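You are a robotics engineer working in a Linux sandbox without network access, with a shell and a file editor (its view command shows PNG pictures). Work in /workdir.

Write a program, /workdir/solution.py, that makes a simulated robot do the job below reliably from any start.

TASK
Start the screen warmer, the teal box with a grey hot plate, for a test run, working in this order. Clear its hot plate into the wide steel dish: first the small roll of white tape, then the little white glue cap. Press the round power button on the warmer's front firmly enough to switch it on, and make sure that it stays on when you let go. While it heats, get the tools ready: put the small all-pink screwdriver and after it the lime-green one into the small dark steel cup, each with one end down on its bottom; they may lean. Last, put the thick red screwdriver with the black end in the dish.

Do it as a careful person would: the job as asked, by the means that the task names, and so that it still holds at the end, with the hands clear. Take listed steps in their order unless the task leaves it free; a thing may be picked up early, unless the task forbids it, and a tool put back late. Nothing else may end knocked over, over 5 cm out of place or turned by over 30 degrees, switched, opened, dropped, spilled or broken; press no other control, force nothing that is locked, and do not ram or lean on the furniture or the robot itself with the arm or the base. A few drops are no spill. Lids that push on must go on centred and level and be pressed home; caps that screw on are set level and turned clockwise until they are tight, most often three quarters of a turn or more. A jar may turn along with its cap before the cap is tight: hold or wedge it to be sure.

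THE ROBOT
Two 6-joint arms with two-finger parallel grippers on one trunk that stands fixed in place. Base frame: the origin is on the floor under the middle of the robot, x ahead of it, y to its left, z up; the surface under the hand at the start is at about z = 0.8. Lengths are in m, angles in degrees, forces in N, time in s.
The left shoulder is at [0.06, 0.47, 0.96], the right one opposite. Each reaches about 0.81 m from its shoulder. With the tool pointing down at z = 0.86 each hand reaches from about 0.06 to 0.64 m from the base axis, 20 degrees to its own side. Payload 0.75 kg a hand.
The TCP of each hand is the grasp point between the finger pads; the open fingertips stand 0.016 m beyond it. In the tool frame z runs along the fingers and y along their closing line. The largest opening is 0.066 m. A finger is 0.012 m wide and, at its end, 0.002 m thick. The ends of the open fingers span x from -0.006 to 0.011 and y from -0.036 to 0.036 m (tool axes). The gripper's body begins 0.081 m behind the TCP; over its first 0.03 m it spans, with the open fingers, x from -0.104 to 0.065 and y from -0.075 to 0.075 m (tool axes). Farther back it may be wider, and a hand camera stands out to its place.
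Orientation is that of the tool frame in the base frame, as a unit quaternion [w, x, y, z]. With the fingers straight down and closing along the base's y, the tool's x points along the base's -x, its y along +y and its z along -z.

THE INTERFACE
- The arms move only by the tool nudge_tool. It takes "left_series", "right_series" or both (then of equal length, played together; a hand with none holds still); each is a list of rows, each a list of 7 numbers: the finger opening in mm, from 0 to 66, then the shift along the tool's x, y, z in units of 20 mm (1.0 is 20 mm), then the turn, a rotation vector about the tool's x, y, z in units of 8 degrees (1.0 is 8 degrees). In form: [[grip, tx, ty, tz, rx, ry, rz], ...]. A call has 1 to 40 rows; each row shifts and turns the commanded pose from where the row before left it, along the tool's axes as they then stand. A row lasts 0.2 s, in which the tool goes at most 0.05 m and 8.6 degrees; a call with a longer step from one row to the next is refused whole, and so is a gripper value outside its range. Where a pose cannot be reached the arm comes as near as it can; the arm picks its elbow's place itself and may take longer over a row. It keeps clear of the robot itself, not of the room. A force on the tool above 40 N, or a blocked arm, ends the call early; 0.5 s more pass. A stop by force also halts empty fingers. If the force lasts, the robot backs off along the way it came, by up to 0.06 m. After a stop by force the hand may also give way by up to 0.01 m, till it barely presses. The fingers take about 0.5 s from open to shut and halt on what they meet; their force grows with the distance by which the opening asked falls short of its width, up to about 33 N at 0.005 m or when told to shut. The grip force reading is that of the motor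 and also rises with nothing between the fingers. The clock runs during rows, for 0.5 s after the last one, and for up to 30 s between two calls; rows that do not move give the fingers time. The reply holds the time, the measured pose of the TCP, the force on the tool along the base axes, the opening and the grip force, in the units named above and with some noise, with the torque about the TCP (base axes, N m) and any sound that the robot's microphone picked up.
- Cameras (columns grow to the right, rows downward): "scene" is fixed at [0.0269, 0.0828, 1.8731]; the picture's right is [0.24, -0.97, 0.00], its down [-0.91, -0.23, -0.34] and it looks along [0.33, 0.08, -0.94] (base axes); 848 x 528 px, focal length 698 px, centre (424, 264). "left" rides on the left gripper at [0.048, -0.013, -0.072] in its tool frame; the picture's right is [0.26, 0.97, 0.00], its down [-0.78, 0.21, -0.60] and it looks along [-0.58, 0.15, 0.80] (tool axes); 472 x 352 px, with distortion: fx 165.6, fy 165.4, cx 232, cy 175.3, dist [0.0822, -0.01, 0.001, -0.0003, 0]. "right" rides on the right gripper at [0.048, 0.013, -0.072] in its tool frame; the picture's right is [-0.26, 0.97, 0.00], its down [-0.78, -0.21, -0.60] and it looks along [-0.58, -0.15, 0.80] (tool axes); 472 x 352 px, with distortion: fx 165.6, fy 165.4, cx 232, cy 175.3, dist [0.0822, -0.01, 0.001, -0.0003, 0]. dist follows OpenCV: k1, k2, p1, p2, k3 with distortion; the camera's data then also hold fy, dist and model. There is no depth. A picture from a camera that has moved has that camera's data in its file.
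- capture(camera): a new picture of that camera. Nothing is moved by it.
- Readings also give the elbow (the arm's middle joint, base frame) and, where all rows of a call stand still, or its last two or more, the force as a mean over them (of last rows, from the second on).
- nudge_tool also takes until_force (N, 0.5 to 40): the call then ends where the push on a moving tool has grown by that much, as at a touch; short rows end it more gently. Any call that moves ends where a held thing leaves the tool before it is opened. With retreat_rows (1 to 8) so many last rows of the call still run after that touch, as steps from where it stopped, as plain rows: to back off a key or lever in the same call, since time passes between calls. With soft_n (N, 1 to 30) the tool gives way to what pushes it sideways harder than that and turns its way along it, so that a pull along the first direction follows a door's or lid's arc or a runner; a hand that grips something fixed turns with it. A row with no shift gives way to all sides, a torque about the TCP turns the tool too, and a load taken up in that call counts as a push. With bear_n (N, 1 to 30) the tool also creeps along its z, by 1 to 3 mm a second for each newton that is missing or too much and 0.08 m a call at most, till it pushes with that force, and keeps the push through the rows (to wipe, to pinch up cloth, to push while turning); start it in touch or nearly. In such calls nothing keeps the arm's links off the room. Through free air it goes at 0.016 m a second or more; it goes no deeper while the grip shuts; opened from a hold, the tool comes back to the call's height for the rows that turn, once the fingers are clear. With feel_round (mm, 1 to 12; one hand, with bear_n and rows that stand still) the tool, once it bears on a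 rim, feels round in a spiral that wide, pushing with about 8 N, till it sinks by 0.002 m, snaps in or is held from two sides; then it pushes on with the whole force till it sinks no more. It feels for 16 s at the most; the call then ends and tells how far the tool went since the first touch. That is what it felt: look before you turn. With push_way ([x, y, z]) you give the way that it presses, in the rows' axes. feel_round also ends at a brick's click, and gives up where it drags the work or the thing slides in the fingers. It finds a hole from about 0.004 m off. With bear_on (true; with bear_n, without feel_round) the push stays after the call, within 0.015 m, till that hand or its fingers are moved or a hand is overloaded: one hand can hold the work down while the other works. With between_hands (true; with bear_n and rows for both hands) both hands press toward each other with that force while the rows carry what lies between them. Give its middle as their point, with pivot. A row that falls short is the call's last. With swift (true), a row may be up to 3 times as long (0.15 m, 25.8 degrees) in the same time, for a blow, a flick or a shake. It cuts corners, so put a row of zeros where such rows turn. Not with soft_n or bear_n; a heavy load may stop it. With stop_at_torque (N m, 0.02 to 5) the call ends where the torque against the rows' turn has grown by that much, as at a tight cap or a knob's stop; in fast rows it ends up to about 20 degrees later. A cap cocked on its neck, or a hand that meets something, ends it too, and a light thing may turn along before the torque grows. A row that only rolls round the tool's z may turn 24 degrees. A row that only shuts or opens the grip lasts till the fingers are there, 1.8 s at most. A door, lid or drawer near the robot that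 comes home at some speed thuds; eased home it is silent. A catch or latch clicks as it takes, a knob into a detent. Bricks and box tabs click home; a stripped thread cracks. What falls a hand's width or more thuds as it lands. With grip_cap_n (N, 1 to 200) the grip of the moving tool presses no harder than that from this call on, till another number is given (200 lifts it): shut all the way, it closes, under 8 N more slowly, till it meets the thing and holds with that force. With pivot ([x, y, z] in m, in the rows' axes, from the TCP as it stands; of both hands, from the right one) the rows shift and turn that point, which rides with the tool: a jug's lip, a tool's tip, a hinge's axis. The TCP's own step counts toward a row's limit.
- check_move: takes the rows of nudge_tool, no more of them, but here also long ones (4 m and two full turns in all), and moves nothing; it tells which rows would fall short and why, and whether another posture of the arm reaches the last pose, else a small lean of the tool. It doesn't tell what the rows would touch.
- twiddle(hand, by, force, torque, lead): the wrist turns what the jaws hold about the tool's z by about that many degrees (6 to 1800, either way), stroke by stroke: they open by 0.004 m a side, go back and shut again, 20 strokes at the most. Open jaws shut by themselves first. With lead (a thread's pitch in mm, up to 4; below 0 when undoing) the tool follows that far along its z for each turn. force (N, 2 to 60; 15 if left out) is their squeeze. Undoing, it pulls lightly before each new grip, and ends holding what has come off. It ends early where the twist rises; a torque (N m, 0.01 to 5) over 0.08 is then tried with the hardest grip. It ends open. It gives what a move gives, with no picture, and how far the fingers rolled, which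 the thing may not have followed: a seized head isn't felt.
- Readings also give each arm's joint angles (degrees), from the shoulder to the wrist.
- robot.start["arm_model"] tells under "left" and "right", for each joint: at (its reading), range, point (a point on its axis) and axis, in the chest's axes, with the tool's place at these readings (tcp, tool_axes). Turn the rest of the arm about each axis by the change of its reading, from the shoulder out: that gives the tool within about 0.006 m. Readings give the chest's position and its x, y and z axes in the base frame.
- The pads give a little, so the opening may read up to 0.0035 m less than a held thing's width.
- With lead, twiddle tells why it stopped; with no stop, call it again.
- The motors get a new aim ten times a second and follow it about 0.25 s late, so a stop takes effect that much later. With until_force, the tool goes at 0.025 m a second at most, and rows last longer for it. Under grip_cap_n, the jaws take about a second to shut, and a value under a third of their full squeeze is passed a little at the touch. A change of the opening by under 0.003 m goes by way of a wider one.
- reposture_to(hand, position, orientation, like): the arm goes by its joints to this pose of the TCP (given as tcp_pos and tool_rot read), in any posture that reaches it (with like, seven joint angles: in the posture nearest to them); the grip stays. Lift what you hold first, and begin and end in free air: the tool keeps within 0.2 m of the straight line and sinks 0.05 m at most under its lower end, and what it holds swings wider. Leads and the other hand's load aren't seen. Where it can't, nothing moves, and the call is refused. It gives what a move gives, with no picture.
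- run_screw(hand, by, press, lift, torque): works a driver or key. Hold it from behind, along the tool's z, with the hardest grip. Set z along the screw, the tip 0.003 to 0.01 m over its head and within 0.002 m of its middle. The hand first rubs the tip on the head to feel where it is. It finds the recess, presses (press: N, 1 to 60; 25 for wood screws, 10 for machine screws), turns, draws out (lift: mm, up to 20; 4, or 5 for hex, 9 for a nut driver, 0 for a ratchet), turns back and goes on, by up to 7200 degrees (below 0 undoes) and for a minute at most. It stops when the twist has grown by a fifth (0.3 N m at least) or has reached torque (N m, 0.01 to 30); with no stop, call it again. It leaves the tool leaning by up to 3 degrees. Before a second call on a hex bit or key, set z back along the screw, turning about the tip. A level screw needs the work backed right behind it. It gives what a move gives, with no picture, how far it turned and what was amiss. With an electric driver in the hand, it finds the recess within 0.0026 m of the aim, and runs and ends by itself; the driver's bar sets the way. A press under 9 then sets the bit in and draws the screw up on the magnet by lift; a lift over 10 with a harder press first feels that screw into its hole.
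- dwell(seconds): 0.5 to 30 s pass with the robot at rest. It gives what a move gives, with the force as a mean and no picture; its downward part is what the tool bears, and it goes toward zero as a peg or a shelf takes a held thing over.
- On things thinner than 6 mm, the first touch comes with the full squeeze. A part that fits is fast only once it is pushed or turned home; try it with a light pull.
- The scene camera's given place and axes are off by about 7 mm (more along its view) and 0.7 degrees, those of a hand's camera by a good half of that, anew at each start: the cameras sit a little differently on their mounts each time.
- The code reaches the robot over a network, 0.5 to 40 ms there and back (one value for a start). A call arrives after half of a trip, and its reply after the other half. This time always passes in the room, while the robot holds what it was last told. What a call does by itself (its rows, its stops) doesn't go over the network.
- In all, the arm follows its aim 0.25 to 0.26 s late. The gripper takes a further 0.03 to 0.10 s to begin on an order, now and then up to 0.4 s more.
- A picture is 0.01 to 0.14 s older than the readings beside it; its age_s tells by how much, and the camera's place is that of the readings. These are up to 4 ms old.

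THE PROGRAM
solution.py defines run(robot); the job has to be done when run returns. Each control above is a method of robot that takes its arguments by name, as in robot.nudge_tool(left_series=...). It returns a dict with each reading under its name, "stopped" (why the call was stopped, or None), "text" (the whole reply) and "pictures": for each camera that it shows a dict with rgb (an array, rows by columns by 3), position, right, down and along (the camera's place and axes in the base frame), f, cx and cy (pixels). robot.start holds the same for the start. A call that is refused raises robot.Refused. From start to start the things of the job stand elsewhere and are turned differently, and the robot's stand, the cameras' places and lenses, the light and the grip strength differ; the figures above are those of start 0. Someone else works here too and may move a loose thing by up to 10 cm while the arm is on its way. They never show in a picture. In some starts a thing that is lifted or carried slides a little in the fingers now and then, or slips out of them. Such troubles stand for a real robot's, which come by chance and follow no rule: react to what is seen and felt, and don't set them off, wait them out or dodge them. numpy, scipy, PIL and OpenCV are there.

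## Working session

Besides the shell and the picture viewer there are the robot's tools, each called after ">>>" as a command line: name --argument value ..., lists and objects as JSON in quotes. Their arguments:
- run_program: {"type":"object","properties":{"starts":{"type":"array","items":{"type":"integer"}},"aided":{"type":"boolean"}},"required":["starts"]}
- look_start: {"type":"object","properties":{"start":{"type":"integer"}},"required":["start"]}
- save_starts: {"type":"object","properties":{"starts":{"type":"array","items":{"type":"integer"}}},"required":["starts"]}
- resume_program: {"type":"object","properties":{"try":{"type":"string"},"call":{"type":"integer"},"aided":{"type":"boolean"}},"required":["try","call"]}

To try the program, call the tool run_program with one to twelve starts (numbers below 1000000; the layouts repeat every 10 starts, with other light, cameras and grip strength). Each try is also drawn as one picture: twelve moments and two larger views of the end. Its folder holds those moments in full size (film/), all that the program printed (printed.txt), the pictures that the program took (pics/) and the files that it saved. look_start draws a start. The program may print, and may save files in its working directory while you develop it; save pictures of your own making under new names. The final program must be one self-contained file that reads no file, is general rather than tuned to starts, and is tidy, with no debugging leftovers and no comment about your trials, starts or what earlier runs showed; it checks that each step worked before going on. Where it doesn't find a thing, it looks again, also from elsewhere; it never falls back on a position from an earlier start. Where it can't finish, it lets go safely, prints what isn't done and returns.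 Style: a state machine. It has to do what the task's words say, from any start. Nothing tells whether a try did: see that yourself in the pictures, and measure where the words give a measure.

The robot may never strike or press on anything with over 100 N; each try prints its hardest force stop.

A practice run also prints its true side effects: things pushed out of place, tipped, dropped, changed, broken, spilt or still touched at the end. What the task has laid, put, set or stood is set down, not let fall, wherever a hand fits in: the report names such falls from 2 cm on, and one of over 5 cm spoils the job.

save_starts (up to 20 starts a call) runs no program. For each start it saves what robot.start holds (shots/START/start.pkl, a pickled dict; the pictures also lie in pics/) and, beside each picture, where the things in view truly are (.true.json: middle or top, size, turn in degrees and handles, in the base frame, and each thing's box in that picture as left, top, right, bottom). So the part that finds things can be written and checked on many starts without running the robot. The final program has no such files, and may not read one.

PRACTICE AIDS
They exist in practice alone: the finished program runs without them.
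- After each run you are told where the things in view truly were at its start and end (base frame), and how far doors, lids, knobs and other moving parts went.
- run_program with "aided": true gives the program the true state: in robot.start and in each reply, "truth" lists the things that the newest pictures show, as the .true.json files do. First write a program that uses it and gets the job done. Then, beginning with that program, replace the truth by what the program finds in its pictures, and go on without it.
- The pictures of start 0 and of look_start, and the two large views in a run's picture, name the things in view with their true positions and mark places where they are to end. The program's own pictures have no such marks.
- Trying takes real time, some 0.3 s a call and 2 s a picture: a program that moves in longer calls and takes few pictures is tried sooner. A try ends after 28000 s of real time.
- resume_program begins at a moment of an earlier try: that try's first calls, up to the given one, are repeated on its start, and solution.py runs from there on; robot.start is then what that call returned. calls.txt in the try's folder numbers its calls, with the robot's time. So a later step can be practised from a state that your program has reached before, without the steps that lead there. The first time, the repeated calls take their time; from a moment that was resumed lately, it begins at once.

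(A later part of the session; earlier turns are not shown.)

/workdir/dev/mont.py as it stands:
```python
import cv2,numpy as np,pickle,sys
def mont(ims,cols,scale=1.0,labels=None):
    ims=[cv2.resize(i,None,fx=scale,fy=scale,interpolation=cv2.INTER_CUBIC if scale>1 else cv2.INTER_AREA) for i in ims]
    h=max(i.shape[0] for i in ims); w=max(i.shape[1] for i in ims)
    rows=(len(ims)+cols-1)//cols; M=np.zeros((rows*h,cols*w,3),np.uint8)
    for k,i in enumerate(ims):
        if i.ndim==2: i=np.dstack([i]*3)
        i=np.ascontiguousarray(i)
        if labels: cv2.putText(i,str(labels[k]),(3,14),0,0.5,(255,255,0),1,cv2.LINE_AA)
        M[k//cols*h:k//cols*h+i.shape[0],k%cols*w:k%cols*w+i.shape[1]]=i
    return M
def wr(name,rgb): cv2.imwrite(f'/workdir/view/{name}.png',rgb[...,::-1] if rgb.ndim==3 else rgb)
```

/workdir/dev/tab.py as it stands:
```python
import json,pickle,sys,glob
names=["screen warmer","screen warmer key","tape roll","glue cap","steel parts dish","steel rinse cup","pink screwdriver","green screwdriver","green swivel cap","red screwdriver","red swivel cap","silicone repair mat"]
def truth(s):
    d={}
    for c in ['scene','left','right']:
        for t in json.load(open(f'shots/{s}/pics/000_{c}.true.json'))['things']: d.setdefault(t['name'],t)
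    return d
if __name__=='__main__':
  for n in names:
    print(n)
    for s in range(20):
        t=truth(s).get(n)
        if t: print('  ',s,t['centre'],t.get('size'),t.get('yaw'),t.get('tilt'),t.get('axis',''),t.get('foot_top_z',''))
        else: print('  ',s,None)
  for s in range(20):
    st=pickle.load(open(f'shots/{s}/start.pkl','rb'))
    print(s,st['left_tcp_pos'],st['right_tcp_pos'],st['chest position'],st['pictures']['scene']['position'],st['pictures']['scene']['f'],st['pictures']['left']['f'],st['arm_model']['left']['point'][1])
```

```bash
cd /workdir && cat dev/lib.py; cat dev/rec.py; cat dev/src/03*; ls runs/027_start388/pics | head -50; cat runs/027_start388/pics/126_left.json; head -30 runs/027_start388/calls.txt | cut -c1-300
```

```text
import glob,pickle,sys,json
sys.path.insert(0,'/workdir/dev')
from mont import mont,wr
for f in sorted(glob.glob('/workdir/dev/src/*.py')): exec(compile(open(f).read(),f,'exec'))
np.set_printoptions(suppress=True,precision=4,linewidth=200)
def dbg(*a): pass
dbg_match=dbg; _STASH=[]; _VIEWS=[]
def load(run):
    d=pickle.load(open(glob.glob(f'/workdir/runs/{run}*/log.pkl'.replace('/*/','/'))[0],'rb')); vs=[]
    for x in d['views']:
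        v=View.__new__(View); v.__dict__.update(x['view']); h,w=v.rgb.shape[:2]
        v.clear=np.unpackbits(v.clear)[:h*w].reshape(h,w).astype(np.float32); v.readings=x['readings']; v.call=x['call']; v.cal=x['cal']; vs.append(v)
    class Rb: start=d['start']
    rig=Rig(Rb); rig.calibration.values=vs[-1].cal.copy() if vs else 0
    for v in vs: v.pose=rig.calibration.camera_pose(v)
    return d,vs,rig
def shown(v,gamma=0.8):
    im=(255*(v.rgb/255.)**gamma).astype(np.uint8); e=cv2.morphologyEx((v.clear>0.5).astype(np.uint8),cv2.MORPH_GRADIENT,np.ones((2,2)))>0; im[e]=(255,0,255); return im
def dots(im,v,P,col=(0,255,0),s=1):
    for u in v.project(np.reshape(P,(-1,3))):
        if u[0]>-500: cv2.circle(im,(int(round((u[0]+.5)*s-.5)),int(round((u[1]+.5)*s-.5))),1,col,-1)
    return im
def plane(v,o,a,b,w,h,res,tick=10,gamma=0.7):
    u,t=np.meshgrid(np.arange(-w/2,w/2,res),np.arange(-h/2,h/2,res)); P=np.array(o)+u[...,None]*np.array(a)+t[...,None]*np.array(b)
    uv=v.project(P).astype(np.float32); im=cv2.remap(v.rgb,uv[...,0],uv[...,1],cv2.INTER_CUBIC)
    im=(255*(im/255.)**gamma).astype(np.uint8)
    if tick:
      for i in range(-20,21):
        for j in range(-20,21):
            cv2.circle(im,(int(round((w/2+i*tick/1000)/res)),int(round((h/2+j*tick/1000)/res))),2 if i==0 or j==0 else 1,(0,255,255) if i and j else (255,255,0),-1)
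    return im
def handpose(rig,v,side):
    rig.readings=v.readings; return rig.arms[side].pose


# ---- development only
import pickle as _pickle, time as _time, traceback as _tb, builtins as _bi
_DBG=open('dbg.txt','w'); _STASH=[]; _CLOCK=[0,0]
def dbg(*a):
    with np.printoptions(suppress=True,precision=4,linewidth=220): _bi.print(f'[{_CLOCK[0]} {_CLOCK[1]:.0f}s]',*a,file=_DBG,flush=True)
def dbg_match(shape,holder,matches,views):
    pose,q=max(matches,key=lambda m:m[1]); _STASH.append((shape.name,pose,q,[v.index for v in views]))
    dbg('match',shape.name,'on',holder and holder.name,round(q,2),None if pose is None else (pose[:3,3],pose[:3,2].round(2)),[v.index for v in views][-4:])
class _Rec:
    def __init__(s,r): s.r=r; s.start=r.start; s.Refused=r.Refused; s.calls=[]
    def __getattr__(s,n):
        def f(**k):
            out=getattr(s.r,n)(**k); _CLOCK[0]+=1; _CLOCK[1]=out.get('clock',_CLOCK[1])
            s.calls.append((n,k,{a:b for a,b in out.items() if a!='pictures'}))
            if out['stopped']: dbg('STOPPED',n,out['stopped'])
            extra=[l for l in out['text'].split('\n') if 'sound' in l or 'heard' in l or 'micro' in l]
            if extra: dbg('SOUND',extra)
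            return out
        return f
_VIEWS=[]
_look=Rig.look
def _look2(self,camera,*a,**k):
    v=_look(self,camera,*a,**k)
    _VIEWS.append(dict(call=_CLOCK[0],cam=camera,view=v,readings={a:b for a,b in self.readings.items() if a not in('pictures','text','arm_model')},cal=self.calibration.values.copy()))
    v.index=len(_VIEWS)-1
    return v
Rig.look=_look2
_run=run
def run(robot):
    r=_Rec(robot); t=_time.process_time()
    try: _run(r)
    except BaseException:
        dbg(_tb.format_exc()); raise
    finally:
        dbg('cpu',_time.process_time()-t)
        vs=[]
        for x in _VIEWS:
            d={k:v for k,v in x['view'].__dict__.items() if k in('camera','rgb','read_pose','pose','focal','centre','distortion','joints','index')}
            d['clear']=np.packbits(x['view'].clear>0.5); vs.append(dict(x,view=d))
        _pickle.dump(dict(start={k:v for k,v in robot.start.items() if k!='pictures'},calls=r.calls,views=vs,stash=_STASH),open('log.pkl','wb'))
# ------------------------------------------------------------------------------- views


def finger_pieces(opening):
    """The corners of the convex pieces that make up both fingers, in the tool frame."""
    half = opening / 2
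    return [
        np.array([
            (x, sign * y, z)
            for z, xs, thickness in sections
            for x in xs
            for y in (half, half + thickness)
        ])
        for sign in (-1, 1)
        for sections in zip(FINGER_SECTIONS, FINGER_SECTIONS[1:])
    ]


def box_corners(box):
    return np.column_stack(grid(*box))


def lookup(image, pixels):
    """The image's values at these pixel places, and zero outside the picture."""
    flat = pixels.astype(np.float32).reshape(-1, 2)
    padded = np.pad(flat, ((0, 1024 - len(flat) % 1024), (0, 0))).reshape(-1, 1024, 2)
    values = cv2.remap(image, padded, None, cv2.INTER_LINEAR)
    values = values.reshape((-1,) + image.shape[2:])[: len(flat)]
    return values.reshape(pixels.shape[:-1] + image.shape[2:])


class View:
    """A picture with its lens, its camera's pose, and a mask of what the robot hides."""

    def __init__(self, camera, picture):
        self.camera = camera
        self.rgb = np.ascontiguousarray(picture["rgb"][..., :3])
        axes = np.column_stack([picture["right"], picture["down"], picture["along"]])
        self.read_pose = make_pose(picture["position"], Rotation.from_matrix(axes).as_matrix())
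        self.pose = self.read_pose
        self.focal = np.array([picture["f"], picture.get("fy", picture["f"])])
        self.centre = np.array([picture["cx"], picture["cy"]])
        self.distortion = np.asarray(picture.get("dist", np.zeros(5)), float)
        self.joints = None
        self.clear = np.ones(self.rgb.shape[:2], np.float32)

    @property
    def position(self):
        return self.pose[:3, 3]

    def project(self, points):
        """Pixel places of points; those behind or far beside the camera get -1000."""
        local = (points - self.position) @ self.pose[:3, :3]
        depth = np.maximum(local[..., 2], 1e-6)
        x, y = local[..., 0] / depth, local[..., 1] / depth
        k1, k2, p1, p2, _ = self.distortion
        r2 = x * x + y * y
        gain = 1 + r2 * (k1 + r2 * k2)
        u = x * gain + 2 * p1 * x * y + p2 * (r2 + 2 * x * x)
        v = y * gain + 2 * p2 * x * y + p1 * (r2 + 2 * y * y)
        pixels = np.stack([u, v], axis=-1) * self.focal + self.centre
        return np.where((r2 < 5)[..., None], pixels, -1000.0)

    def bearings(self, pixels):
        """Unit rays through pixels, in the camera's own axes."""
        ideal = (np.reshape(pixels, (-1, 1, 2)) - self.centre) / self.focal
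        criteria = (cv2.TERM_CRITERIA_COUNT, 20, 0)
        flat = cv2.undistortPointsIter(ideal, np.eye(3), self.distortion, None, None, criteria)
        return unit(np.column_stack([flat.reshape(-1, 2), np.ones(len(flat))]))

    def pixel_size(self, points):
        """How long a stretch one pixel covers at these points."""
        return np.maximum((points - self.position) @ self.pose[:3, 2], 0.02) / self.focal[0]

    def sample(self, image, points):
        return lookup(image, self.project(points))

    def hide(self, corners, margin=0):
        """Masks the convex body with these corners."""
        share = np.linspace(0, 0.5, 12)[:, None, None, None]
        pixels = self.project(corners[:, None] * share + corners[None] * (1 - share))
        pixels = pixels[pixels[..., 0] > -1000]
        if len(pixels):
            hull = cv2.convexHull(np.round(pixels).astype(np.int32))
            cv2.fillConvexPoly(self.clear, hull, 0)
            cv2.polylines(self.clear, [hull], True, 0, 2 * margin + 1)

    def without(self, bodies):
        """A copy of this view with more convex bodies masked."""
        view = copy.copy(self)
        view.clear = self.clear.copy()
        for corners in bodies:
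            view.hide(corners, margin=1)
        return view


class Sheet:
    """A grid of points on a horizontal plane; its rows follow each other along x."""

    def __init__(self, low, high, height, step):
        self.origin = np.r_[low, height]
        self.shape = tuple(np.ceil((high - low) / step).astype(int))
        self.step = step

    def place(self, cells):
        """The points at (row, column) cells, which need not be whole numbers."""
        return self.origin + np.pad(cells, ((0, 0), (0, 1))) * self.step

    def points(self, rows=slice(None)):
        cells = grid(np.arange(self.shape[0])[rows], np.arange(self.shape[1]))
        return self.place(np.column_stack(cells))


000_left.json
000_left.png
000_right.json
000_right.png
000_scene.json
000_scene.png
004_scene.json
004_scene.png
006_right.json
006_right.png
009_right.json
009_right.png
011_right.json
011_right.png
014_right.json
014_right.png
016_right.json
016_right.png
019_right.json
019_right.png
021_right.json
021_right.png
024_right.json
024_right.png
028_left.json
028_left.png
031_left.json
031_left.png
033_left.json
033_left.png
036_left.json
036_left.png
038_left.json
038_left.png
041_left.json
041_left.png
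043_left.json
043_left.png
046_left.json
046_left.png
049_left.json
049_left.png
051_left.json
051_left.png
053_left.json
053_left.png
056_left.json
056_left.png
057_scene.json
057_scene.png
{"position": [0.3453, 0.7069, 0.9461], "right": [0.5484, 0.8195, -0.1668], "down": [0.2759, 0.011, 0.9611], "along": [0.7894, -0.5731, -0.22], "f": 165.6, "cx": 232.0, "cy": 175.3, "fy": 165.4, "dist": [0.0822, -0.01, 0.001, -0.0003, 0], "model": "radial", "age_s": 0.018}1 4.2 s nudge_tool
2 8.7 s nudge_tool
3 8.7 s capture
4 11.9 s nudge_tool
5 11.9 s capture
6 15.1 s nudge_tool
7 15.1 s capture
8 18.7 s nudge_tool
9 18.7 s capture
10 24.5 s nudge_tool
11 24.5 s capture
12 27.8 s nudge_tool
13 27.9 s capture
14 35.0 s nudge_tool
15 35.0 s capture
16 38.4 s nudge_tool
17 38.4 s capture
18 41.8 s nudge_tool
19 41.8 s capture
20 48.4 s nudge_tool
21 51.5 s nudge_tool
22 51.5 s capture
23 54.7 s nudge_tool
24 54.7 s capture
25 58.3 s nudge_tool
26 58.3 s capture
27 64.1 s nudge_tool
28 64.1 s capture
29 67.5 s nudge_tool
30 67.5 s capture
```

```bash
cd /workdir && cat dev/src/04* dev/src/05*
```

```text
# ------------------------------------------------------------------------- calibration


def upright_features(image, usable, tile=360, margin=48):
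    """Rows of strength, row, column and SIFT descriptor; found in tiles, to spare memory."""
    sift = cv2.SIFT_create(0, contrastThreshold=0.02, enable_precise_upscale=True)
    found = [np.zeros((0, 131), np.float32)]
    for corner in itertools.product(*(range(0, size, tile) for size in image.shape)):
        window = tuple(slice(max(first - margin, 0), first + tile + margin) for first in corner)
        inner = tuple(slice(first, first + tile) for first in corner)
        mask = np.zeros_like(usable)
        mask[inner] = usable[inner]
        spots = sift.detect(image[window], mask[window]) if mask.any() else ()
        spots = list({spot.pt: spot for spot in spots if spot.size < 14}.values())
        for spot in spots:
            spot.angle = 0
        if spots:
            spots, descriptors = sift.compute(image[window], spots)
            top, left = window[0].start, window[1].start
            places = [(spot.response, top + spot.pt[1], left + spot.pt[0]) for spot in spots]
            found.append(np.hstack([np.float32(places), descriptors]))
    return np.vstack(found)


class Features:
    """The strongest features of a view, taken from its picture rectified onto the table."""

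    def __init__(self, view, bounds):
        height = view.position[2] - NOMINAL_TABLE_Z
        low = np.maximum(view.position[:2] - 2 * height, bounds[0])
        high = np.minimum(view.position[:2] + 2 * height, bounds[1])
        sheet = Sheet(low, high, NOMINAL_TABLE_Z, np.clip(height / 270, 0.6 * MM, 1.1 * MM))
        grey = cv2.cvtColor(view.rgb, cv2.COLOR_RGB2GRAY)
        strips = np.array_split(np.arange(sheet.shape[0]), 32)
        pixels = np.vstack([np.float32(view.project(sheet.points(rows))) for rows in strips])
        image = lookup((255 * (grey / 255) ** 0.6).astype(np.uint8), pixels).reshape(sheet.shape)
        usable = np.uint8(lookup(view.clear, pixels) > 0.99).reshape(sheet.shape)
        found = upright_features(image, cv2.erode(usable, np.ones((9, 9))))
        if not len(found):
            raise Setback(f"the {view.camera} camera shows no detail of the bench")
        _, cells, descriptors = np.split(found[np.argsort(-found[:, 0])[:2500]], (1, 3), axis=1)
        self.points = sheet.place(cells)
        self.bearings = view.bearings(view.project(self.points))
        self.descriptors = np.sqrt(descriptors / (descriptors.sum(axis=1, keepdims=True) + 1))

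    def match(self, other):
        """Index pairs of alike features that also agree about the table's plane."""
        likeness = self.descriptors @ other.descriptors.T
        apart = cdist(self.points, other.points)
        likeness[apart > 0.07] = 0
        rows = np.arange(len(likeness))
        best = likeness.argmax(axis=1)
        mutual = likeness.argmax(axis=0)[best] == rows
        first = likeness[rows, best]
        likeness[rows, best] = 0
        good = mutual & (first > 0.85) & (1 - first < 0.6 * (1 - likeness.max(axis=1)))
        pairs = np.column_stack([rows[good], best[good]])
        if len(pairs) >= 10:
            here, there = self.points[pairs[:, 0], :2], other.points[pairs[:, 1], :2]
            _, agree = cv2.findHomography(here / MM, there / MM, cv2.RANSAC, 2.5)
            if agree is not None and agree.sum() >= 10:
                return pairs[agree[:, 0] > 0]
        return pairs[:0]


class Calibration:
    """Where the hands and cameras truly are, as opposed to where they are read.

    The unknowns are each arm's joint offsets, each camera's seat on its mount and the
    table's height. They are fitted to features that several views have in common.
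    """

    JOINTS = {"left": slice(0, 6), "right": slice(12, 18)}
    MOUNT = {"left": slice(6, 12), "right": slice(18, 24), "scene": slice(24, 30)}
    ARM_SPREAD = [1.0 * DEG] * 3 + [3.0 * DEG] * 3 + [4 * MM] * 3 + [0.4 * DEG] * 3
    SPREAD = np.array(2 * ARM_SPREAD + [8 * MM] * 3 + [0.7 * DEG] * 3 + [5 * MM])
    VIEW_SPREAD = np.array([0.5 * MM] * 3 + [0.12 * DEG] * 3)

    def __init__(self, chains):
        self.chains = chains
        self.values = np.zeros(len(self.SPREAD))

    @property
    def table(self):
        return NOMINAL_TABLE_Z + self.values[-1]

    def offsets(self, side):
        return self.values[self.JOINTS[side]]

    def correction(self, side, joints, values=None):
        """The motion that takes whatever rides on a hand from its read to its true place."""
        values = self.values if values is None else values
        true, read = self.chains[side].forward(joints + [values[self.JOINTS[side]], np.zeros(6)])
        return true @ np.linalg.inv(read)

    def camera_pose(self, view, values=None):
        values = self.values if values is None else values
        seat = values[self.MOUNT[view.camera]]
        pose = view.read_pose @ make_pose(seat[:3], rotation(seat[3:]))
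        if view.camera in SIDES:
            pose = self.correction(view.camera, view.joints, values) @ pose
        return pose

    def fit(self, views, bounds):
        """Adjusts the unknowns; tells for each view how many features bear it out."""
        owner, track, bearings, points = self._tracks([Features(v, bounds) for v in views])
        poses = np.array([self.camera_pose(view) for view in views])
        focal = np.array([view.focal[0] for view in views])[owner]
        across = unit(np.cross(bearings, [0, 1, 0]))
        normals = np.stack([across, np.cross(bearings, across)], axis=1) * focal[:, None, None]
        for softness in np.maximum(20 * 0.65 ** np.arange(16), 0.7):
            miss = self._step(views, poses, points, owner, track, normals, softness)
        for view in views:
            view.pose = self.camera_pose(view)
        return np.bincount(owner, miss < 1.0, len(views))

    @staticmethod
    def _tracks(features):
        """Joins matched features into tracks that each stand for one point of the bench."""
        first = np.cumsum([0] + [len(f.points) for f in features])
        links = np.concatenate([
            features[i].match(features[j]) + (first[i], first[j])
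            for i, j in itertools.combinations(range(len(features)), 2)
        ])
        if len(links) < 100:
            raise Setback("the cameras' pictures have too little in common")
        graph = sparse.coo_matrix((np.ones(len(links)), links.T), shape=(first[-1],) * 2)
        label = connected_components(graph, directed=False)[1]
        shared = np.bincount(label)[label] >= 2
        owner = np.repeat(np.arange(len(features)), np.diff(first))[shared]
        _, sample, track = np.unique(label[shared], return_index=True, return_inverse=True)
        bearings = np.concatenate([f.bearings for f in features])[shared]
        points = np.concatenate([f.points for f in features])[shared][sample]
        return owner, track, bearings, points

    def _step(self, views, poses, points, owner, track, normals, softness):
        """One Gauss-Newton step of the bundle adjustment; returns the misses in pixels."""
        count, unknowns = len(points), len(self.values)
        size = 6 * len(views) + unknowns

        def rows(values, first_column, width):
            """Sparse Jacobian rows, each with one run of values from its first column on."""
            values = values.reshape(-1, values.shape[-1])
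            columns = first_column.reshape(-1, 1) + np.arange(values.shape[1])
            starts = np.arange(len(values) + 1) * values.shape[1]
            shape = (len(values), width)
            return sparse.csr_matrix((values.ravel(), columns.ravel(), starts), shape=shape)

        # Each feature's ray should pass through its point.
        offset = points[track] - poses[owner, :3, 3]
        distance = np.linalg.norm(offset, axis=1)[:, None, None]
        ray = unit(offset)[:, None, :]
        planes = normals @ np.swapaxes(poses[owner, :3, :3], 1, 2)
        error = np.sum(planes * ray, axis=2)
        miss = np.linalg.norm(error, axis=1)
        weight = (2 / np.sqrt(1 + (miss / softness) ** 2))[:, None, None]
        slope = (planes - error[..., None] * ray) / distance * weight
        turn = np.cross(planes, ray) * weight
        by_point = [rows(slope, np.repeat(3 * track, 2), 3 * count)]
        by_camera = [rows(np.dstack([-slope, turn]), np.repeat(6 * owner, 2), size)]
        errors = [(error * weight[..., 0]).ravel()]

        # Most points lie on the table or on flat things; none lies under it.
        rise = points[:, 2] - self.table
        spread = np.where(rise > 0, 2.5 * MM, 1.5 * MM)
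        weight = 0.3 / np.sqrt(spread**2 + rise**2)[:, None]
        by_point.append(rows(weight, 3 * np.arange(count) + 2, 3 * count))
        by_camera.append(rows(-weight, np.full(count, size - 1), size))
        errors.append(rise * weight[:, 0])

        # Each view stands near where the unknowns put it, and these are small.
        prior = np.diag(1 / np.r_[np.tile(self.VIEW_SPREAD, len(views)), self.SPREAD])
        departure = []
        for i, view in enumerate(views):
            expected = self.camera_pose(view)
            departure.append(difference(poses[i], expected))
            for k, probe in enumerate(np.eye(unknowns) * 1e-5):
                change = difference(self.camera_pose(view, self.values + probe), expected) / 1e-5
                prior[6 * i : 6 * i + 6, k - unknowns] = -change / self.VIEW_SPREAD
        departure = np.r_[np.ravel(departure), self.values] * np.diag(prior)

        by_point, by_camera = sparse.vstack(by_point), sparse.vstack(by_camera)
        errors = np.concatenate(errors)
        blocks = (by_point.T @ by_point + sparse.identity(3 * count)).tobsr((3, 3))
        blocks.data = np.linalg.inv(blocks.data)
        mixed = by_camera.T @ by_point
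        pull = by_point.T @ errors
        normal = (by_camera.T @ by_camera - mixed @ blocks @ mixed.T).toarray() + prior.T @ prior
        gradient = by_camera.T @ errors - mixed @ (blocks @ pull) + prior.T @ departure
        step = -np.linalg.solve(normal, gradient)
        points -= (blocks @ (pull + mixed.T @ step)).reshape(-1, 3)
        for i in range(len(views)):
            poses[i] = nudged(poses[i], step[6 * i : 6 * i + 6])
        self.values += step[-unknowns:]
        return miss


# -------------------------------------------------------------------------------- arms


def joint_path(waypoints, count):
    """Joint angles along straight lines between the waypoints, so many to each line."""
    lines = [np.linspace(a, b, count + 1)[1:] for a, b in zip(waypoints, waypoints[1:])]
    return np.vstack([waypoints[0], *lines])


class Rig:
    """The robot as a whole: its newest readings, its calibration, arms and cameras."""

    def __init__(self, robot):
        self.robot = robot
        self.readings = robot.start
        start = robot.start
        chest = make_pose(start["chest position"], np.transpose(start["chest axes"]))
        chains = {side: Chain(start["arm_model"][side], chest) for side in SIDES}
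        self.calibration = Calibration(chains)
        self.arms = {side: Arm(self, side, chains[side]) for side in SIDES}

    def pause(self, seconds):
        self.readings = self.robot.dwell(seconds=seconds)

    def look(self, camera):
        """A new view in which the robot's own parts are masked."""
        view = View(camera, self.robot.capture(camera=camera)["pictures"][camera])
        if camera in SIDES:
            view.joints = self.arms[camera].read_joints()
        view.pose = self.calibration.camera_pose(view)
        for side, arm in self.arms.items():
            if camera in (side, "scene"):
                for corners in arm.pieces(whole=camera == "scene"):
                    view.hide(corners, margin=3)
        return view


class Arm:
    """One arm. Poses and joint angles are true ones, unless their name says "read".

    Friction lets each joint trail its command within some play; the shoulder's grows with
    the lever that the arm's weight has. The lag is how far each is reckoned to trail now.
    """

    PLAY = np.array([0.08, 0.3, 0.37, 0.07, 0.15, 0.17]) * DEG
    PLAY_PER_LEVER = np.array([0, 3.0, 0, 0, 0, 0]) * DEG

    def __init__(self, rig, side, chain):
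        self.rig = rig
        self.side = side
        self.chain = chain
        self.outward = 1 if side == "left" else -1
        self.grip = FULL_OPENING
        self.load = None
        self.aim = self.read_pose()
        self.lag = np.zeros(6)

    def reading(self, name):
        return np.array(self.rig.readings[f"{self.side}_{name}"], float)

    def read_joints(self):
        return self.chain.angles(self.reading("joint angles"))

    def read_pose(self):
        axes = Rotation.from_quat(np.roll(self.reading("tool_rot"), -1)).as_matrix()
        return make_pose(self.reading("tcp_pos"), axes)

    @property
    def offsets(self):
        return self.rig.calibration.offsets(self.side)

    @property
    def joints(self):
        return self.read_joints() + self.offsets

    @property
    def pose(self):
        return self.rig.calibration.correction(self.side, self.read_joints()) @ self.read_pose()

    @property
    def opening(self):
        return float(self.reading("opening"))

    def holds(self):
        return self.opening > 2.5 * MM

    def station(self, swing, radius, height, turn, tilt):
        """A pose given about the shoulder, with its angles in degrees.

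        Swing and turn count toward the arm's own side, the height from the table.
        """
        azimuth = swing * self.outward * DEG
        position = self.chain.shoulder + radius * level(azimuth)
        position[2] = NOMINAL_TABLE_Z + height
        return make_pose(position, tool_axes(azimuth + turn * self.outward * DEG, tilt * DEG))

    def pieces(self, whole):
        """Convex bodies that cover the fingers or the whole arm."""
        hand = finger_pieces(self.opening) + [box_corners(box) for box in HAND_BOXES if whole]
        pieces = [carry(self.pose, corners) for corners in hand]
        if whole:
            joints = self.chain.frames(self.joints)[2][[1, 2, 4]]
            cube = box_corners([(-0.04, 0.04)] * 3)
            pieces += [np.vstack([a + cube, b + cube]) for a, b in zip(joints, joints[1:])]
        return pieces

    def play(self, joints):
        """The least and the most by which the joints can trail their commands while at rest."""
        lever = np.linalg.norm(self.chain.reach(self.chain.forward(joints))[:2])
        return -self.PLAY - lever * self.PLAY_PER_LEVER, self.PLAY

    def send(self, aims, **options):
        """Leads the commanded pose through these poses, one row each."""
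        for first in range(0, len(aims), 40):
            poses = np.array([self.aim, *aims[first : first + 40]])
            steps = np.linalg.inv(poses[:-1]) @ poses[1:]
            grips = np.full(len(steps), self.grip / MM)
            turns = rotation_vector(steps[:, :3, :3]) / (8 * DEG)
            rows = np.column_stack([grips, steps[:, :3, 3] / 0.02, turns]).tolist()
            reply = self.rig.robot.nudge_tool(**{f"{self.side}_series": rows}, **options)
            self.rig.readings = reply
            if reply["stopped"] or "out of reach" in reply["text"]:
                self.aim, self.lag = self.read_pose(), np.zeros(6)
                raise Setback(f"the {self.side} arm {reply['stopped'] or 'fell short of its aim'}")
            self.aim = poses[-1]

    def fold(self):
        """Brings an elbow that is about straight, or beyond, to the side that is planned for.

        With the wrist near its limit, only an elbow on that side gives the hand's pose.
        """
        joints = self.read_joints()
        if self.chain.bend(joints) < 6 * DEG:
            path = [self.chain.inverse(self.aim)]
            for bend in (0, 12 * DEG, 30 * DEG):
                joints[1:3] += np.array([-0.6, 1]) * (bend - self.chain.bend(joints))
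                joints[4] = self.chain.limits[4, 1] - 2 * DEG
                path.append(joints.copy())
            self.send(list(self.chain.forward(joint_path(path, 4))))
            self.lag = np.zeros(6)
            dbg('folded', self.reading('joint angles'), joints / DEG)

    def lead(self, path, lags):
        """Moves the joints along the path, with commands that are ahead of it by the lags."""
        aim = self.chain.inverse(self.aim)
        commands = aim + (path - self.chain.inverse(self.pose)) + (np.array(lags) - self.lag)
        aims = []
        for ends in zip([aim, *commands], commands):
            rows = self.rows_needed(difference(*self.chain.forward(np.array(ends))), 0.23)
            aims += list(self.chain.forward(joint_path(ends, int(rows) + 1)[1:]))
        self.send(aims + aims[-1:])
        self.lag = lags[-1]

    def follow(self, path):
        """Moves through these sets of joint angles, taking up a joint's play where it turns."""
        lags = [self.lag]
        for last, joints in zip([self.chain.inverse(self.pose), *path], path):
            lags.append(np.clip(lags[-1] + 20 * (joints - last), *self.play(joints)))
        self.lead(path, lags[1:])

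    def set_grip(self, opening, **options):
        """Opens or shuts the fingers, with the joints eased so that they don't creep."""
        joints = self.chain.inverse(self.pose)
        self.lead(joints[None], [np.mean(self.play(joints), axis=0)])
        self.grip = float(np.clip(opening, 0, FULL_OPENING))
        self.send([self.aim] * 3, **options)

    @staticmethod
    def pace(rows):
        """The shares of a move at which its rows end, so that it starts and ends gently."""
        count = max(int(np.ceil(rows)), 1)
        steps = np.r_[0.3, 0.65, np.ones(count - 1), 0.65, 0.3] if count > 2 else np.ones(count)
        return np.cumsum(steps) / steps.sum()

    @staticmethod
    def rows_needed(change, speed):
        distance, angle = np.linalg.norm(np.reshape(change, (2, 3)), axis=1)
        return max(distance / speed, angle / min(speed / 0.33, 40 * DEG)) / ROW_TIME

    def swing(self, waypoints, speed=0.2):
        """Moves through these sets of joint angles, turning all joints evenly between."""
        path = joint_path([self.chain.inverse(self.pose), *waypoints], 30)
        poses = self.chain.forward(path)
        rows = [self.rows_needed(difference(b, a), speed) for a, b in zip(poses, poses[1:])]
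        rows = np.maximum(rows, np.abs(np.diff(path, axis=0))[:, :3].max(axis=1) / (5 * DEG))
        rows = np.cumsum([0.0, *rows])
        ends = self.pace(rows[-1]) * rows[-1]
        self.follow(np.transpose([np.interp(ends, rows, angles) for angles in path.T]))

    def slide(self, change, speed=0.05):
        """Shifts and turns the hand evenly, the TCP in a straight line."""
        shares = self.pace(self.rows_needed(change, speed))
        self.follow(self.chain.inverse(nudged(self.pose, shares[:, None] * change)))

    def shift(self, way, speed=0.05):
        self.slide(np.r_[way, 0, 0, 0], speed)

    def rise(self, way):
        """Lifts the hand this way, but without stretching the arm any further."""
        pose, bend = self.pose, min(self.chain.bend(self.joints), EASY_BEND)
        self.slide(difference(self.chain.drawn_in(shifted(pose, way), bend), pose))

    def steer(self, pose, speed=0.05, tries=3):
        """Moves straight to the pose and corrects what it misses; gives the distance left.

        The corrections are short, so the soft joints press only lightly on what is in the way.
        """
        for most in [np.inf] + [5 * MM] * (tries - 1):
            error = difference(pose, self.pose)
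            distance, angle = np.linalg.norm(error.reshape(2, 3), axis=1)
            if distance < 2 * MM and angle < 1.2 * DEG:
                break
            self.slide(error * min(1, most / max(distance, MM)), speed)
            dbg('  step', difference(pose, self.pose)[:3] / MM, self.reading('force'))
        return np.linalg.norm(difference(pose, self.pose)[:3])

    def touch_down(self, pose):
        """Comes down to the pose, or eases off where it is held up; gives the height left."""
        self.slide(difference(pose, self.pose), 0.02)
        height = self.pose[2, 3] - pose[2, 3]
        dbg('  touch', difference(pose, self.pose)[:3] / MM, self.reading('force'))
        if height > 1.5 * MM:
            joints = self.chain.inverse(shifted(self.pose, height * UP))
            self.lead(joints[None], [np.mean(self.play(joints), axis=0)])
            dbg('  eased', difference(pose, self.pose)[:3] / MM, self.reading('force'))
        return height
```

>>> save_starts --starts '[388]'

```text
shots/388: start.pkl, pics/000_scene.true.json, pics/000_right.true.json, pics/000_left.true.json
```

```bash
cd /workdir && cat dev/src/06* dev/pt.py; sed -n 1,60p dev/src/01*; ls runs/027_start388/pics | grep png | tr '\n' ' '
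```

```text
# ------------------------------------------------------------------------------ shapes

# Ranges of hue (degrees), saturation and value.
COLOURS = {
    "lime": ((58, 105), (0.3, 2), (0.15, 2)),
    "orange": ((0, 28), (0.62, 2), (0.2, 2)),
    "red": ((-15, 18), (0.52, 2), (0.15, 2)),
    "pink": ((-32, 8), (0.2, 0.62), (0.3, 2)),
    "teal": ((172, 215), (0.3, 2), (0.08, 0.55)),
    "white": ((-360, 360), (-1, 0.22), (0.42, 2)),
    "black": ((-360, 360), (-1, 0.4), (-1, 0.3)),
}


def circle(radius, spacing):
    """Evenly spread outward directions for points on a circle."""
    count = int(np.clip(2 * np.pi * radius / spacing, 8, 64))
    return level(np.arange(count) * 2 * np.pi / count)


def along(start, end, spacing):
    """The middles of equal pieces of a stretch."""
    count = max(int(round(abs(end - start) / spacing)), 1)
    return start + (np.arange(count) + 0.5) * (end - start) / count


def box_distance(excess):
    """Signed distance from a box, given by how far a point lies beyond each pair of faces."""
    return np.linalg.norm(np.maximum(excess, 0), axis=-1) + np.minimum(excess.max(axis=-1), 0)


class Shape:
    """How a thing looks: marks where pictures of it show an edge or a colour.

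    A mark holds a point, a direction or weight, and the normals of the two faces of which
    one has to be turned to the camera. The origin is the thing's middle. The x axis of a
    round thing is turned to each camera, so that its outline stays at the same marks.
    """

    round = True
    slender = False
    colour = None
    probe = np.zeros(3)

    def __init__(self, name, least_merit, radius, length):
        self.name = name
        self.least_merit = least_merit
        self.radius = radius
        self.length = length
        self.size = max(radius, length / 2)
        self.marks = {}
        ring = radius * circle(radius, 30 * MM)
        self.hull = np.concatenate([ring - length / 2 * UP, ring + length / 2 * UP])

    def depth_below(self, lean):
        return self.length / 2

    def mark(self, cue, points, values, normal, other_normal=None):
        columns = (points, values, normal, normal if other_normal is None else other_normal)
        marks = np.stack(np.broadcast_arrays(*columns), axis=-2).reshape(-1, 4, 3)
        self.marks[cue] = np.concatenate([self.marks.get(cue, marks[:0]), marks])

    def mark_ring(self, height, radius, outward, facing):
        """A circular edge between a wall that faces out (1) or in (-1) and an end face."""
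        out = circle(radius, 3 * MM)
        points = radius * out + height * UP
        self.mark("edge", points, np.cross(UP, out), outward * out, facing * UP)


class Solid(Shape):
    """A solid of revolution, from its sections: (length in mm, radius in mm, colour)."""

    def __init__(self, name, least_merit, colour, sections):
        lengths, radii, colours = zip(*sections)
        super().__init__(name, least_merit, max(radii) * MM, sum(lengths) * MM)
        self.colour = colour
        self.tints = set(colours) - {None, "white", "black"}
        self.slender = self.length > 6 * self.radius
        self.radii = np.array(radii) * MM
        self.ends = np.cumsum((0,) + lengths) * MM - self.length / 2
        middles = (self.ends[:-1] + self.ends[1:]) / 2
        self.balance = np.average(middles, weights=self.radii**2 * lengths)
        leans = 90 * DEG + span(15 * DEG, 0.25 * DEG)
        self.lying = leans[np.argmin(self.depth_below(leans) + self.balance * np.cos(leans))]
        self.spine = np.linspace(-0.5, 0.5, 12)[:, None] * self.length * UP
        front, side = np.eye(3)[:2]
        for start, end, radius, tint in zip(self.ends, self.ends[1:], self.radii, colours):
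            if radius > 2 * MM:
                outline = along(start, end, 3 * MM)[:, None, None] * UP
                self.mark("edge", outline + [radius * side, -radius * side], UP, front)
            if tint:
                middle = along(start, end, 4 * MM)[:, None, None] * UP
                inside = radius * level(np.array([-40, 0, 40]) * DEG)
                self.mark(tint, middle + inside, 1.0 if tint in self.tints else 2.0, front)
                if tint in self.tints:
                    beside = (radius + 4 * MM) * side
                    self.mark(tint, middle + [beside, -beside], -1.5, front)
        around = np.r_[0, self.radii, 0]
        for height, below, above in zip(self.ends, around, around[1:]):
            if abs(below - above) > 1.6 * MM:
                self.mark_ring(height, max(below, above), 1, np.sign(below - above))
        self.skin = np.concatenate([
            radius * circle(radius, 7 * MM) + height * UP
            for start, end, radius in zip(self.ends, self.ends[1:], self.radii)
            for height in np.linspace(start, end, int((end - start) / (8 * MM)) + 2)
        ])

    def radius_at(self, height):
        return self.radii[np.searchsorted(self.ends[1:-1], height)]

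    def depth_below(self, lean):
        """How far the lowest point lies under the middle when the axis leans so."""
        lean = np.asarray(lean)[..., None]
        ends = np.maximum(-self.ends[:-1] * np.cos(lean), -self.ends[1:] * np.cos(lean))
        return np.max(ends + self.radii * np.abs(np.sin(lean)), axis=-1)

    def distance(self, points):
        """How far points, given in the thing's own frame, are from it."""
        height = points[..., 2]
        across = np.hypot(points[..., 0], points[..., 1]) - self.radius_at(height)
        return box_distance(np.stack([across, np.abs(height) - self.length / 2], axis=-1))


class Roll(Solid):
    """A white roll, whose upper rim gleams."""

    def __init__(self, name, least_merit, height, radius, bore):
        super().__init__(name, least_merit, "white", [(height, radius, None)])
        rim, out = (radius + bore) / 2 * MM, circle(self.radius, 4 * MM)
        self.probe = rim * np.eye(3)[1]
        for end in (-1, 1):
            face = end * self.length / 2 * UP
            self.mark_ring(face[2], bore * MM, 0, end)
            self.mark("gleam", face + rim * out, 1.0, end * UP)
            self.mark("gleam", face + (rim - 5 * MM) * out, -0.5, end * UP)
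            self.mark("gleam", face + (rim + 5 * MM) * out, -0.5, end * UP)


class Cap(Solid):
    """A white cone on a flange. The fingers take the flange, as the cone would shoot out."""

    def __init__(self, name, least_merit, height, flange, foot, top):
        sections = [(0.2 * height, flange, None)]
        sections += [(0.4 * height, radius, None) for radius in ((3 * foot + top) / 4, top)]
        super().__init__(name, least_merit, "white", sections)
        self.balance = -0.25 * self.length
        self.marks = {}
        self.probe = self.length / 2 * UP
        front, side = np.eye(3)[:2]
        for way in (side, -side):
            low, high = foot * MM * way - self.probe + 3 * MM * UP, top * MM * way + self.probe
            outline = np.linspace(low, high, 9)[1:]
            self.mark("edge", outline, unit(high - low), front)
            self.mark("gleam", outline[1::3] + 3.5 * MM * way, -0.5, front)
        middle = np.linspace(-0.3, 0.4, 3)[:, None] * self.length * UP
        self.mark("gleam", middle + top * MM * front, 0.7, front)
        out = circle(top * MM, 1.5 * MM)
        self.mark("edge", top * MM * out + self.probe, np.cross(UP, out), out, UP)
        self.mark("gleam", 0.5 * top * MM * out + self.probe, 1.0, UP - 0.2 * front)
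        self.mark("gleam", 2.5 * top * MM * out + self.probe, -1.5, UP - 0.2 * front)
        out = circle(self.radius, 3 * MM)
        ring = (flange - 0.6) * MM * out - self.probe
        self.mark("edge", ring, np.cross(UP, out), out, -UP)
        self.mark("edge", ring + 3 * MM * UP, np.cross(UP, out), out + 0.6 * UP)


class Vessel(Shape):
    """A round, open vessel with a sloping wall; the measures are in mm.

    The leans, in degrees, are those at which a screwdriver may rest in it.
    """

    WALL = 1.5 * MM

    def __init__(self, name, least_merit, height, rim, floor_height, floor, leans):
        super().__init__(name, least_merit, rim * MM, height * MM)
        self.leans = np.array(leans) * DEG
        self.floor_radius = floor * MM
        self.floor = floor_height * MM - self.length / 2
        self.mark_ring(self.length / 2, self.radius, 0, 1)
        # The floor's edge shows only where the camera sees it over the near part of the rim.
        out = circle(self.floor_radius, 3 * MM)
        edge = self.floor_radius * out + self.floor * UP
        to_rim = np.sqrt(self.radius**2 - edge[:, 1:2] ** 2) - edge[:, :1]
        over_rim = to_rim * UP - (self.length / 2 - self.floor) * level(0.0)
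        self.mark("edge", edge, np.cross(UP, out), over_rim)

    def near_wall(self, pose, camera):
        """Convex pieces of the part of the wall that hides the inside from the camera."""
        out = level(np.arange(25) * 15 * DEG)
        rim = carry(pose, self.radius * out + self.length / 2 * UP)
        foot = carry(pose, self.floor_radius * out - self.length / 2 * UP)
        outside = np.cross(np.diff(rim, axis=0), (rim - foot)[1:])
        hiding = np.flatnonzero(np.sum(outside * (camera - rim[1:]), axis=1) > 0)
        return [np.vstack([rim[i : i + 2], foot[i : i + 2]]) for i in hiding]

    def distance(self, points):
        """How far points, given in the vessel's own frame, are from its wall."""
        outward = np.hypot(points[..., 0], points[..., 1]) - self.floor_radius
        upward = points[..., 2] - self.floor
        flare, rise = self.radius - self.WALL - self.floor_radius, self.length / 2 - self.floor
        share = np.clip((outward * flare + upward * rise) / (flare**2 + rise**2), -0.2, 1)
        return np.hypot(outward - share * flare, upward - share * rise) - self.WALL

    def room_inside(self, points):
        """Like distance, but negative for points that are outside and below the rim."""
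        upward = (points[..., 2] - self.floor) / (self.length / 2 - self.floor)
        wall = self.floor_radius + upward * (self.radius - self.floor_radius)
        outside = (np.hypot(points[..., 0], points[..., 1]) > wall) & (upward < 1)
        return np.where(outside, -1, 1) * self.distance(points) - 2 * self.WALL * outside


class Warmer(Shape):
    """A teal box under a grey plate. Its x axis points out of a long side."""

    round = False
    colour = "white"
    BODY = np.array([75, 110, 42]) * MM
    PLATE = np.array([70, 104, 42]) * MM
    probe = BODY * UP

    def __init__(self, name, least_merit):
        super().__init__(name, least_merit, np.hypot(*self.BODY[:2]), 2 * self.BODY[2])
        self.floor = self.BODY[2]
        self.hull = box_corners(np.outer(self.BODY, (-1, 1)))
        for out in level(np.arange(4) * np.pi / 2):
            side = np.cross(UP, out)
            reach = np.abs(side) @ self.PLATE - 8 * MM
            line = along(-reach, reach, 8 * MM)[:, None] * side
            edge = line + (out + UP) * self.PLATE
            self.mark("edge", edge, side, UP)
            self.mark("white", edge - 8 * MM * out, 1.0, UP)
            self.mark("white", edge + 5 * MM * out, -1.0, UP)
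            for height in (-25 * MM, 25 * MM):
                self.mark("teal", line[::2] + out * self.BODY + height * UP, 1.0, out - 0.2 * UP)

    def distance(self, points):
        return box_distance(np.abs(points) - self.BODY)


class Button(Shape):
    """A black disc in a grey bezel on a teal wall.

    Its z axis points out of the wall and its x axis down; the display lies to its left.
    """

    STANDOFF = 5 * MM
    DISPLAY = np.column_stack(grid(np.arange(-7, 4), np.arange(-73, -36), -5)) * MM

    def __init__(self, name, least_merit):
        super().__init__(name, least_merit, 8.5 * MM, 0.0)
        self.mark_ring(0.0, 6.5 * MM, 0, 1)
        self.mark_ring(-2 * MM, self.radius, 0, 1)
        out = circle(self.radius, 4 * MM)
        self.mark("teal", 14 * MM * out - 4 * MM * UP, 1.0, UP)
        self.mark("teal", 6 * MM * out, -1.0, UP)


WARMER = Warmer("screen warmer", 0.45)
BUTTON = Button("power button", 0.5)
DISH = Vessel("steel dish", 0.3, 42, 75.5, 14, 63, leans=(72, 80, 88, 92, 100, 108))
CUP = Vessel("steel cup", 0.29, 52, 32.5, 4, 24.5, leans=(15, 30, 45))
TAPE = Roll("tape roll", 0.35, height=14, radius=16.5, bore=14)
CAP = Cap("glue cap", 0.35, height=22, flange=6.3, foot=4.9, top=2.9)
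# The screwdrivers' sections run from the tip to the rear end.
PINK = Solid("pink screwdriver", 0.38, "pink", [
    (9.5, 1, None), (9, 2.2, None), (13, 3.6, "pink"), (16, 6.2, "pink"), (20.5, 4.7, "pink"),
    (15.5, 6.2, "pink"), (18.5, 4.7, "pink"), (8.5, 8, "pink"),
])
GREEN = Solid("lime-green screwdriver", 0.36, "lime", [
    (20, 1, None), (13.5, 4.5, None), (40.5, 6.7, "lime"), (34, 5.3, "lime"), (9.5, 10.3, "orange"),
])
RED = Solid("red screwdriver", 0.28, "red", [
    (18.5, 1.3, None), (13, 4.6, "white"), (7, 2.2, None), (6, 8.4, "white"), (20, 7.2, "red"),
    (60.5, 8.4, "red"), (4, 8.2, "white"), (9, 8.7, "black"),
])

import tab
def rod(sh,c,s,h,slope=0):
    A=axis_axes((h+180)*DEG,(90-slope)*DEG); return make_pose(np.array(c)+A[:,2]*(sh.length/2-s*MM),A)
def nominal(st):
    I=np.eye(3); cup=tab.truth(st%10)['steel rinse cup']['centre']
    return {WARMER:make_pose((0.39,0.65,0.842),rotation(np.pi*UP)),DISH:make_pose((0.595,-0.019,0.821),I),CUP:make_pose(cup,I),TAPE:make_pose((0.425,0.58,0.891),I),CAP:make_pose((0.355,0.58,0.895),I),
      PINK:rod(PINK,(0.498,-0.232,0.806),51,-97,1),GREEN:rod(GREEN,(0.383,0.239,0.807),54.5,36,3.2),RED:rod(RED,(0.499,0.164,0.808),63.5,-14,1),BUTTON:make_pose((0.309,0.57,0.837),axis_axes(np.pi,np.pi/2))}
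def overlay(v,sh,P,n=236,r=None,gamma=0.8,col=(0,255,0)):
    p=P[:3,3]; u=v.project(p); r=r or max(sh.radius,sh.length/2)*1.4+0.008; k=r/v.pixel_size(p)
    M=np.array([[2*k/n,0,u[0]-k],[0,2*k/n,u[1]-k]])
    im=cv2.warpAffine(shown(v,gamma),M,(n,n),flags=cv2.INTER_CUBIC|cv2.WARP_INVERSE_MAP)
    cam=(v.position-p)@P[:3,:3]
    if sh.round:
        S=rotation(heading_of(cam)*UP); P=make_pose(p,P[:3,:3]@S); cam=cam@S
    m=sh.marks['edge']; f=np.maximum(*(np.sum(m[:,j]*(cam-m[:,0]),1) for j in(2,3)))>0
    for q in (v.project(carry(P,m[f,0]))-M[:,2])/M[0,0]:
        if 0<=q[0]<n-1 and 0<=q[1]<n-1: im[int(q[1]):int(q[1])+2,int(q[0]):int(q[0])+2]=col
    return im
"""Starts the screen warmer for a test run and gets the tools ready.

The robot first calibrates its arms and cameras from pictures of the bench. A state
machine then takes the steps in their order: each step looks for what it needs, plans
the reach, acts, and checks the outcome in new pictures before the next one begins.

Lengths are in m and angles in radians, unless a name or a comment says otherwise.
Poses are 4 x 4 matrices in the base frame.
"""

import collections
import copy
import enum
import functools
import itertools
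from dataclasses import dataclass

import cv2
import numpy as np
from scipy import ndimage, sparse
from scipy.linalg import block_diag
from scipy.sparse.csgraph import connected_components
from scipy.spatial.distance import cdist
from scipy.spatial.transform import Rotation

MM = 0.001
DEG = np.pi / 180
UP = np.array([0.0, 0.0, 1.0])
SIDES = ("left", "right")

NOMINAL_TABLE_Z = 0.8
ROW_TIME = 0.2
FINGERTIP = 0.016
TIP = np.array([4 * MM, 0, FINGERTIP])
HAND_CAMERA = np.array([0.048, 0, -0.072])
FULL_OPENING = 0.066
# With a straighter elbow than this, the joints' friction reads as a large force on the tool.
EASY_BEND = 42 * DEG
# A finger's cross-sections: tool z, extent along tool x, thickness outward from the pad.
FINGER_SECTIONS = (
    (FINGERTIP, (0.000, 0.008), 0.002),
    (-0.025, (-0.019, 0.015), 0.018),
    (-0.046, (-0.028, 0.026), 0.024),
    (-0.078, (-0.025, 0.019), 0.024),
)
# The rest of the hand as boxes in the tool frame: rail, camera, bracket and wrist.
HAND_BOXES = (
    ((-0.023, 0.020), (-0.076, 0.076), (-0.100, -0.078)),
    ((0.045, 0.066), (-0.028, 0.028), (-0.095, -0.072)),
    ((-0.115, -0.070), (-0.025, 0.025), (-0.135, -0.095)),
    ((-0.040, 0.040), (-0.040, 0.040), (-0.220, -0.100)),
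)


class Setback(Exception):
    """A step did not work out this time; it may be tried again."""


000_left.png 000_right.png 000_scene.png 004_scene.png 006_right.png 009_right.png 011_right.png 014_right.png 016_right.png 019_right.png 021_right.png 024_right.png 028_left.png 031_left.png 033_left.png 036_left.png 038_left.png 041_left.png 043_left.png 046_left.png 049_left.png 051_left.png 053_left.png 056_left.png 057_scene.png 059_left.png 062_left.png 063_scene.png 069_left.png 071_left.png 078_left.png 081_left.png 082_scene.png 084_left.png 085_left.png 101_left.png 105_left.png 106_scene.png 107_scene.png 109_left.png 112_left.png 113_scene.png 115_left.png 118_left.png 119_scene.png 124_left.png 126_left.png 132_scene.png 136_left.png 138_left.png 139_scene.png 144_left.png 146_left.png 152_scene.png 156_left.png 158_left.png 159_scene.png 163_left.png 166_left.png 172_scene.png 176_left.png 178_left.png 179_scene.png 184_left.png 187_left.png 194_left.png 195_scene.png 197_left.png 213_left.png 217_left.png 218_scene.png 219_scene.png 221_left.png 223_left.png 239_left.png 245_scene.png 247_left.png 249_left.png 266_left.png 267_scene.png 270_right.png 272_right.png 273_scene.png 277_right.png 279_right.png 287_right.png 289_right.png 290_scene.png 292_right.png 293_right.png 312_right.png 315_right.png 316_scene.png 317_scene.png 320_right.png 323_right.png 324_scene.png 330_left.png 333_left.png 340_left.png 342_left.png 343_scene.png 345_left.png 346_left.png 358_left.png 360_left.png 361_scene.png 362_scene.png 364_left.png 366_left.png 367_scene.png 372_left.png 374_left.png 380_left.png 384_left.png 385_scene.png 388_left.png 389_left.png 407_left.png 410_left.png 411_scene.png 413_left.png 415_left.png 416_scene.png 418_left.png 420_left.png 
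```

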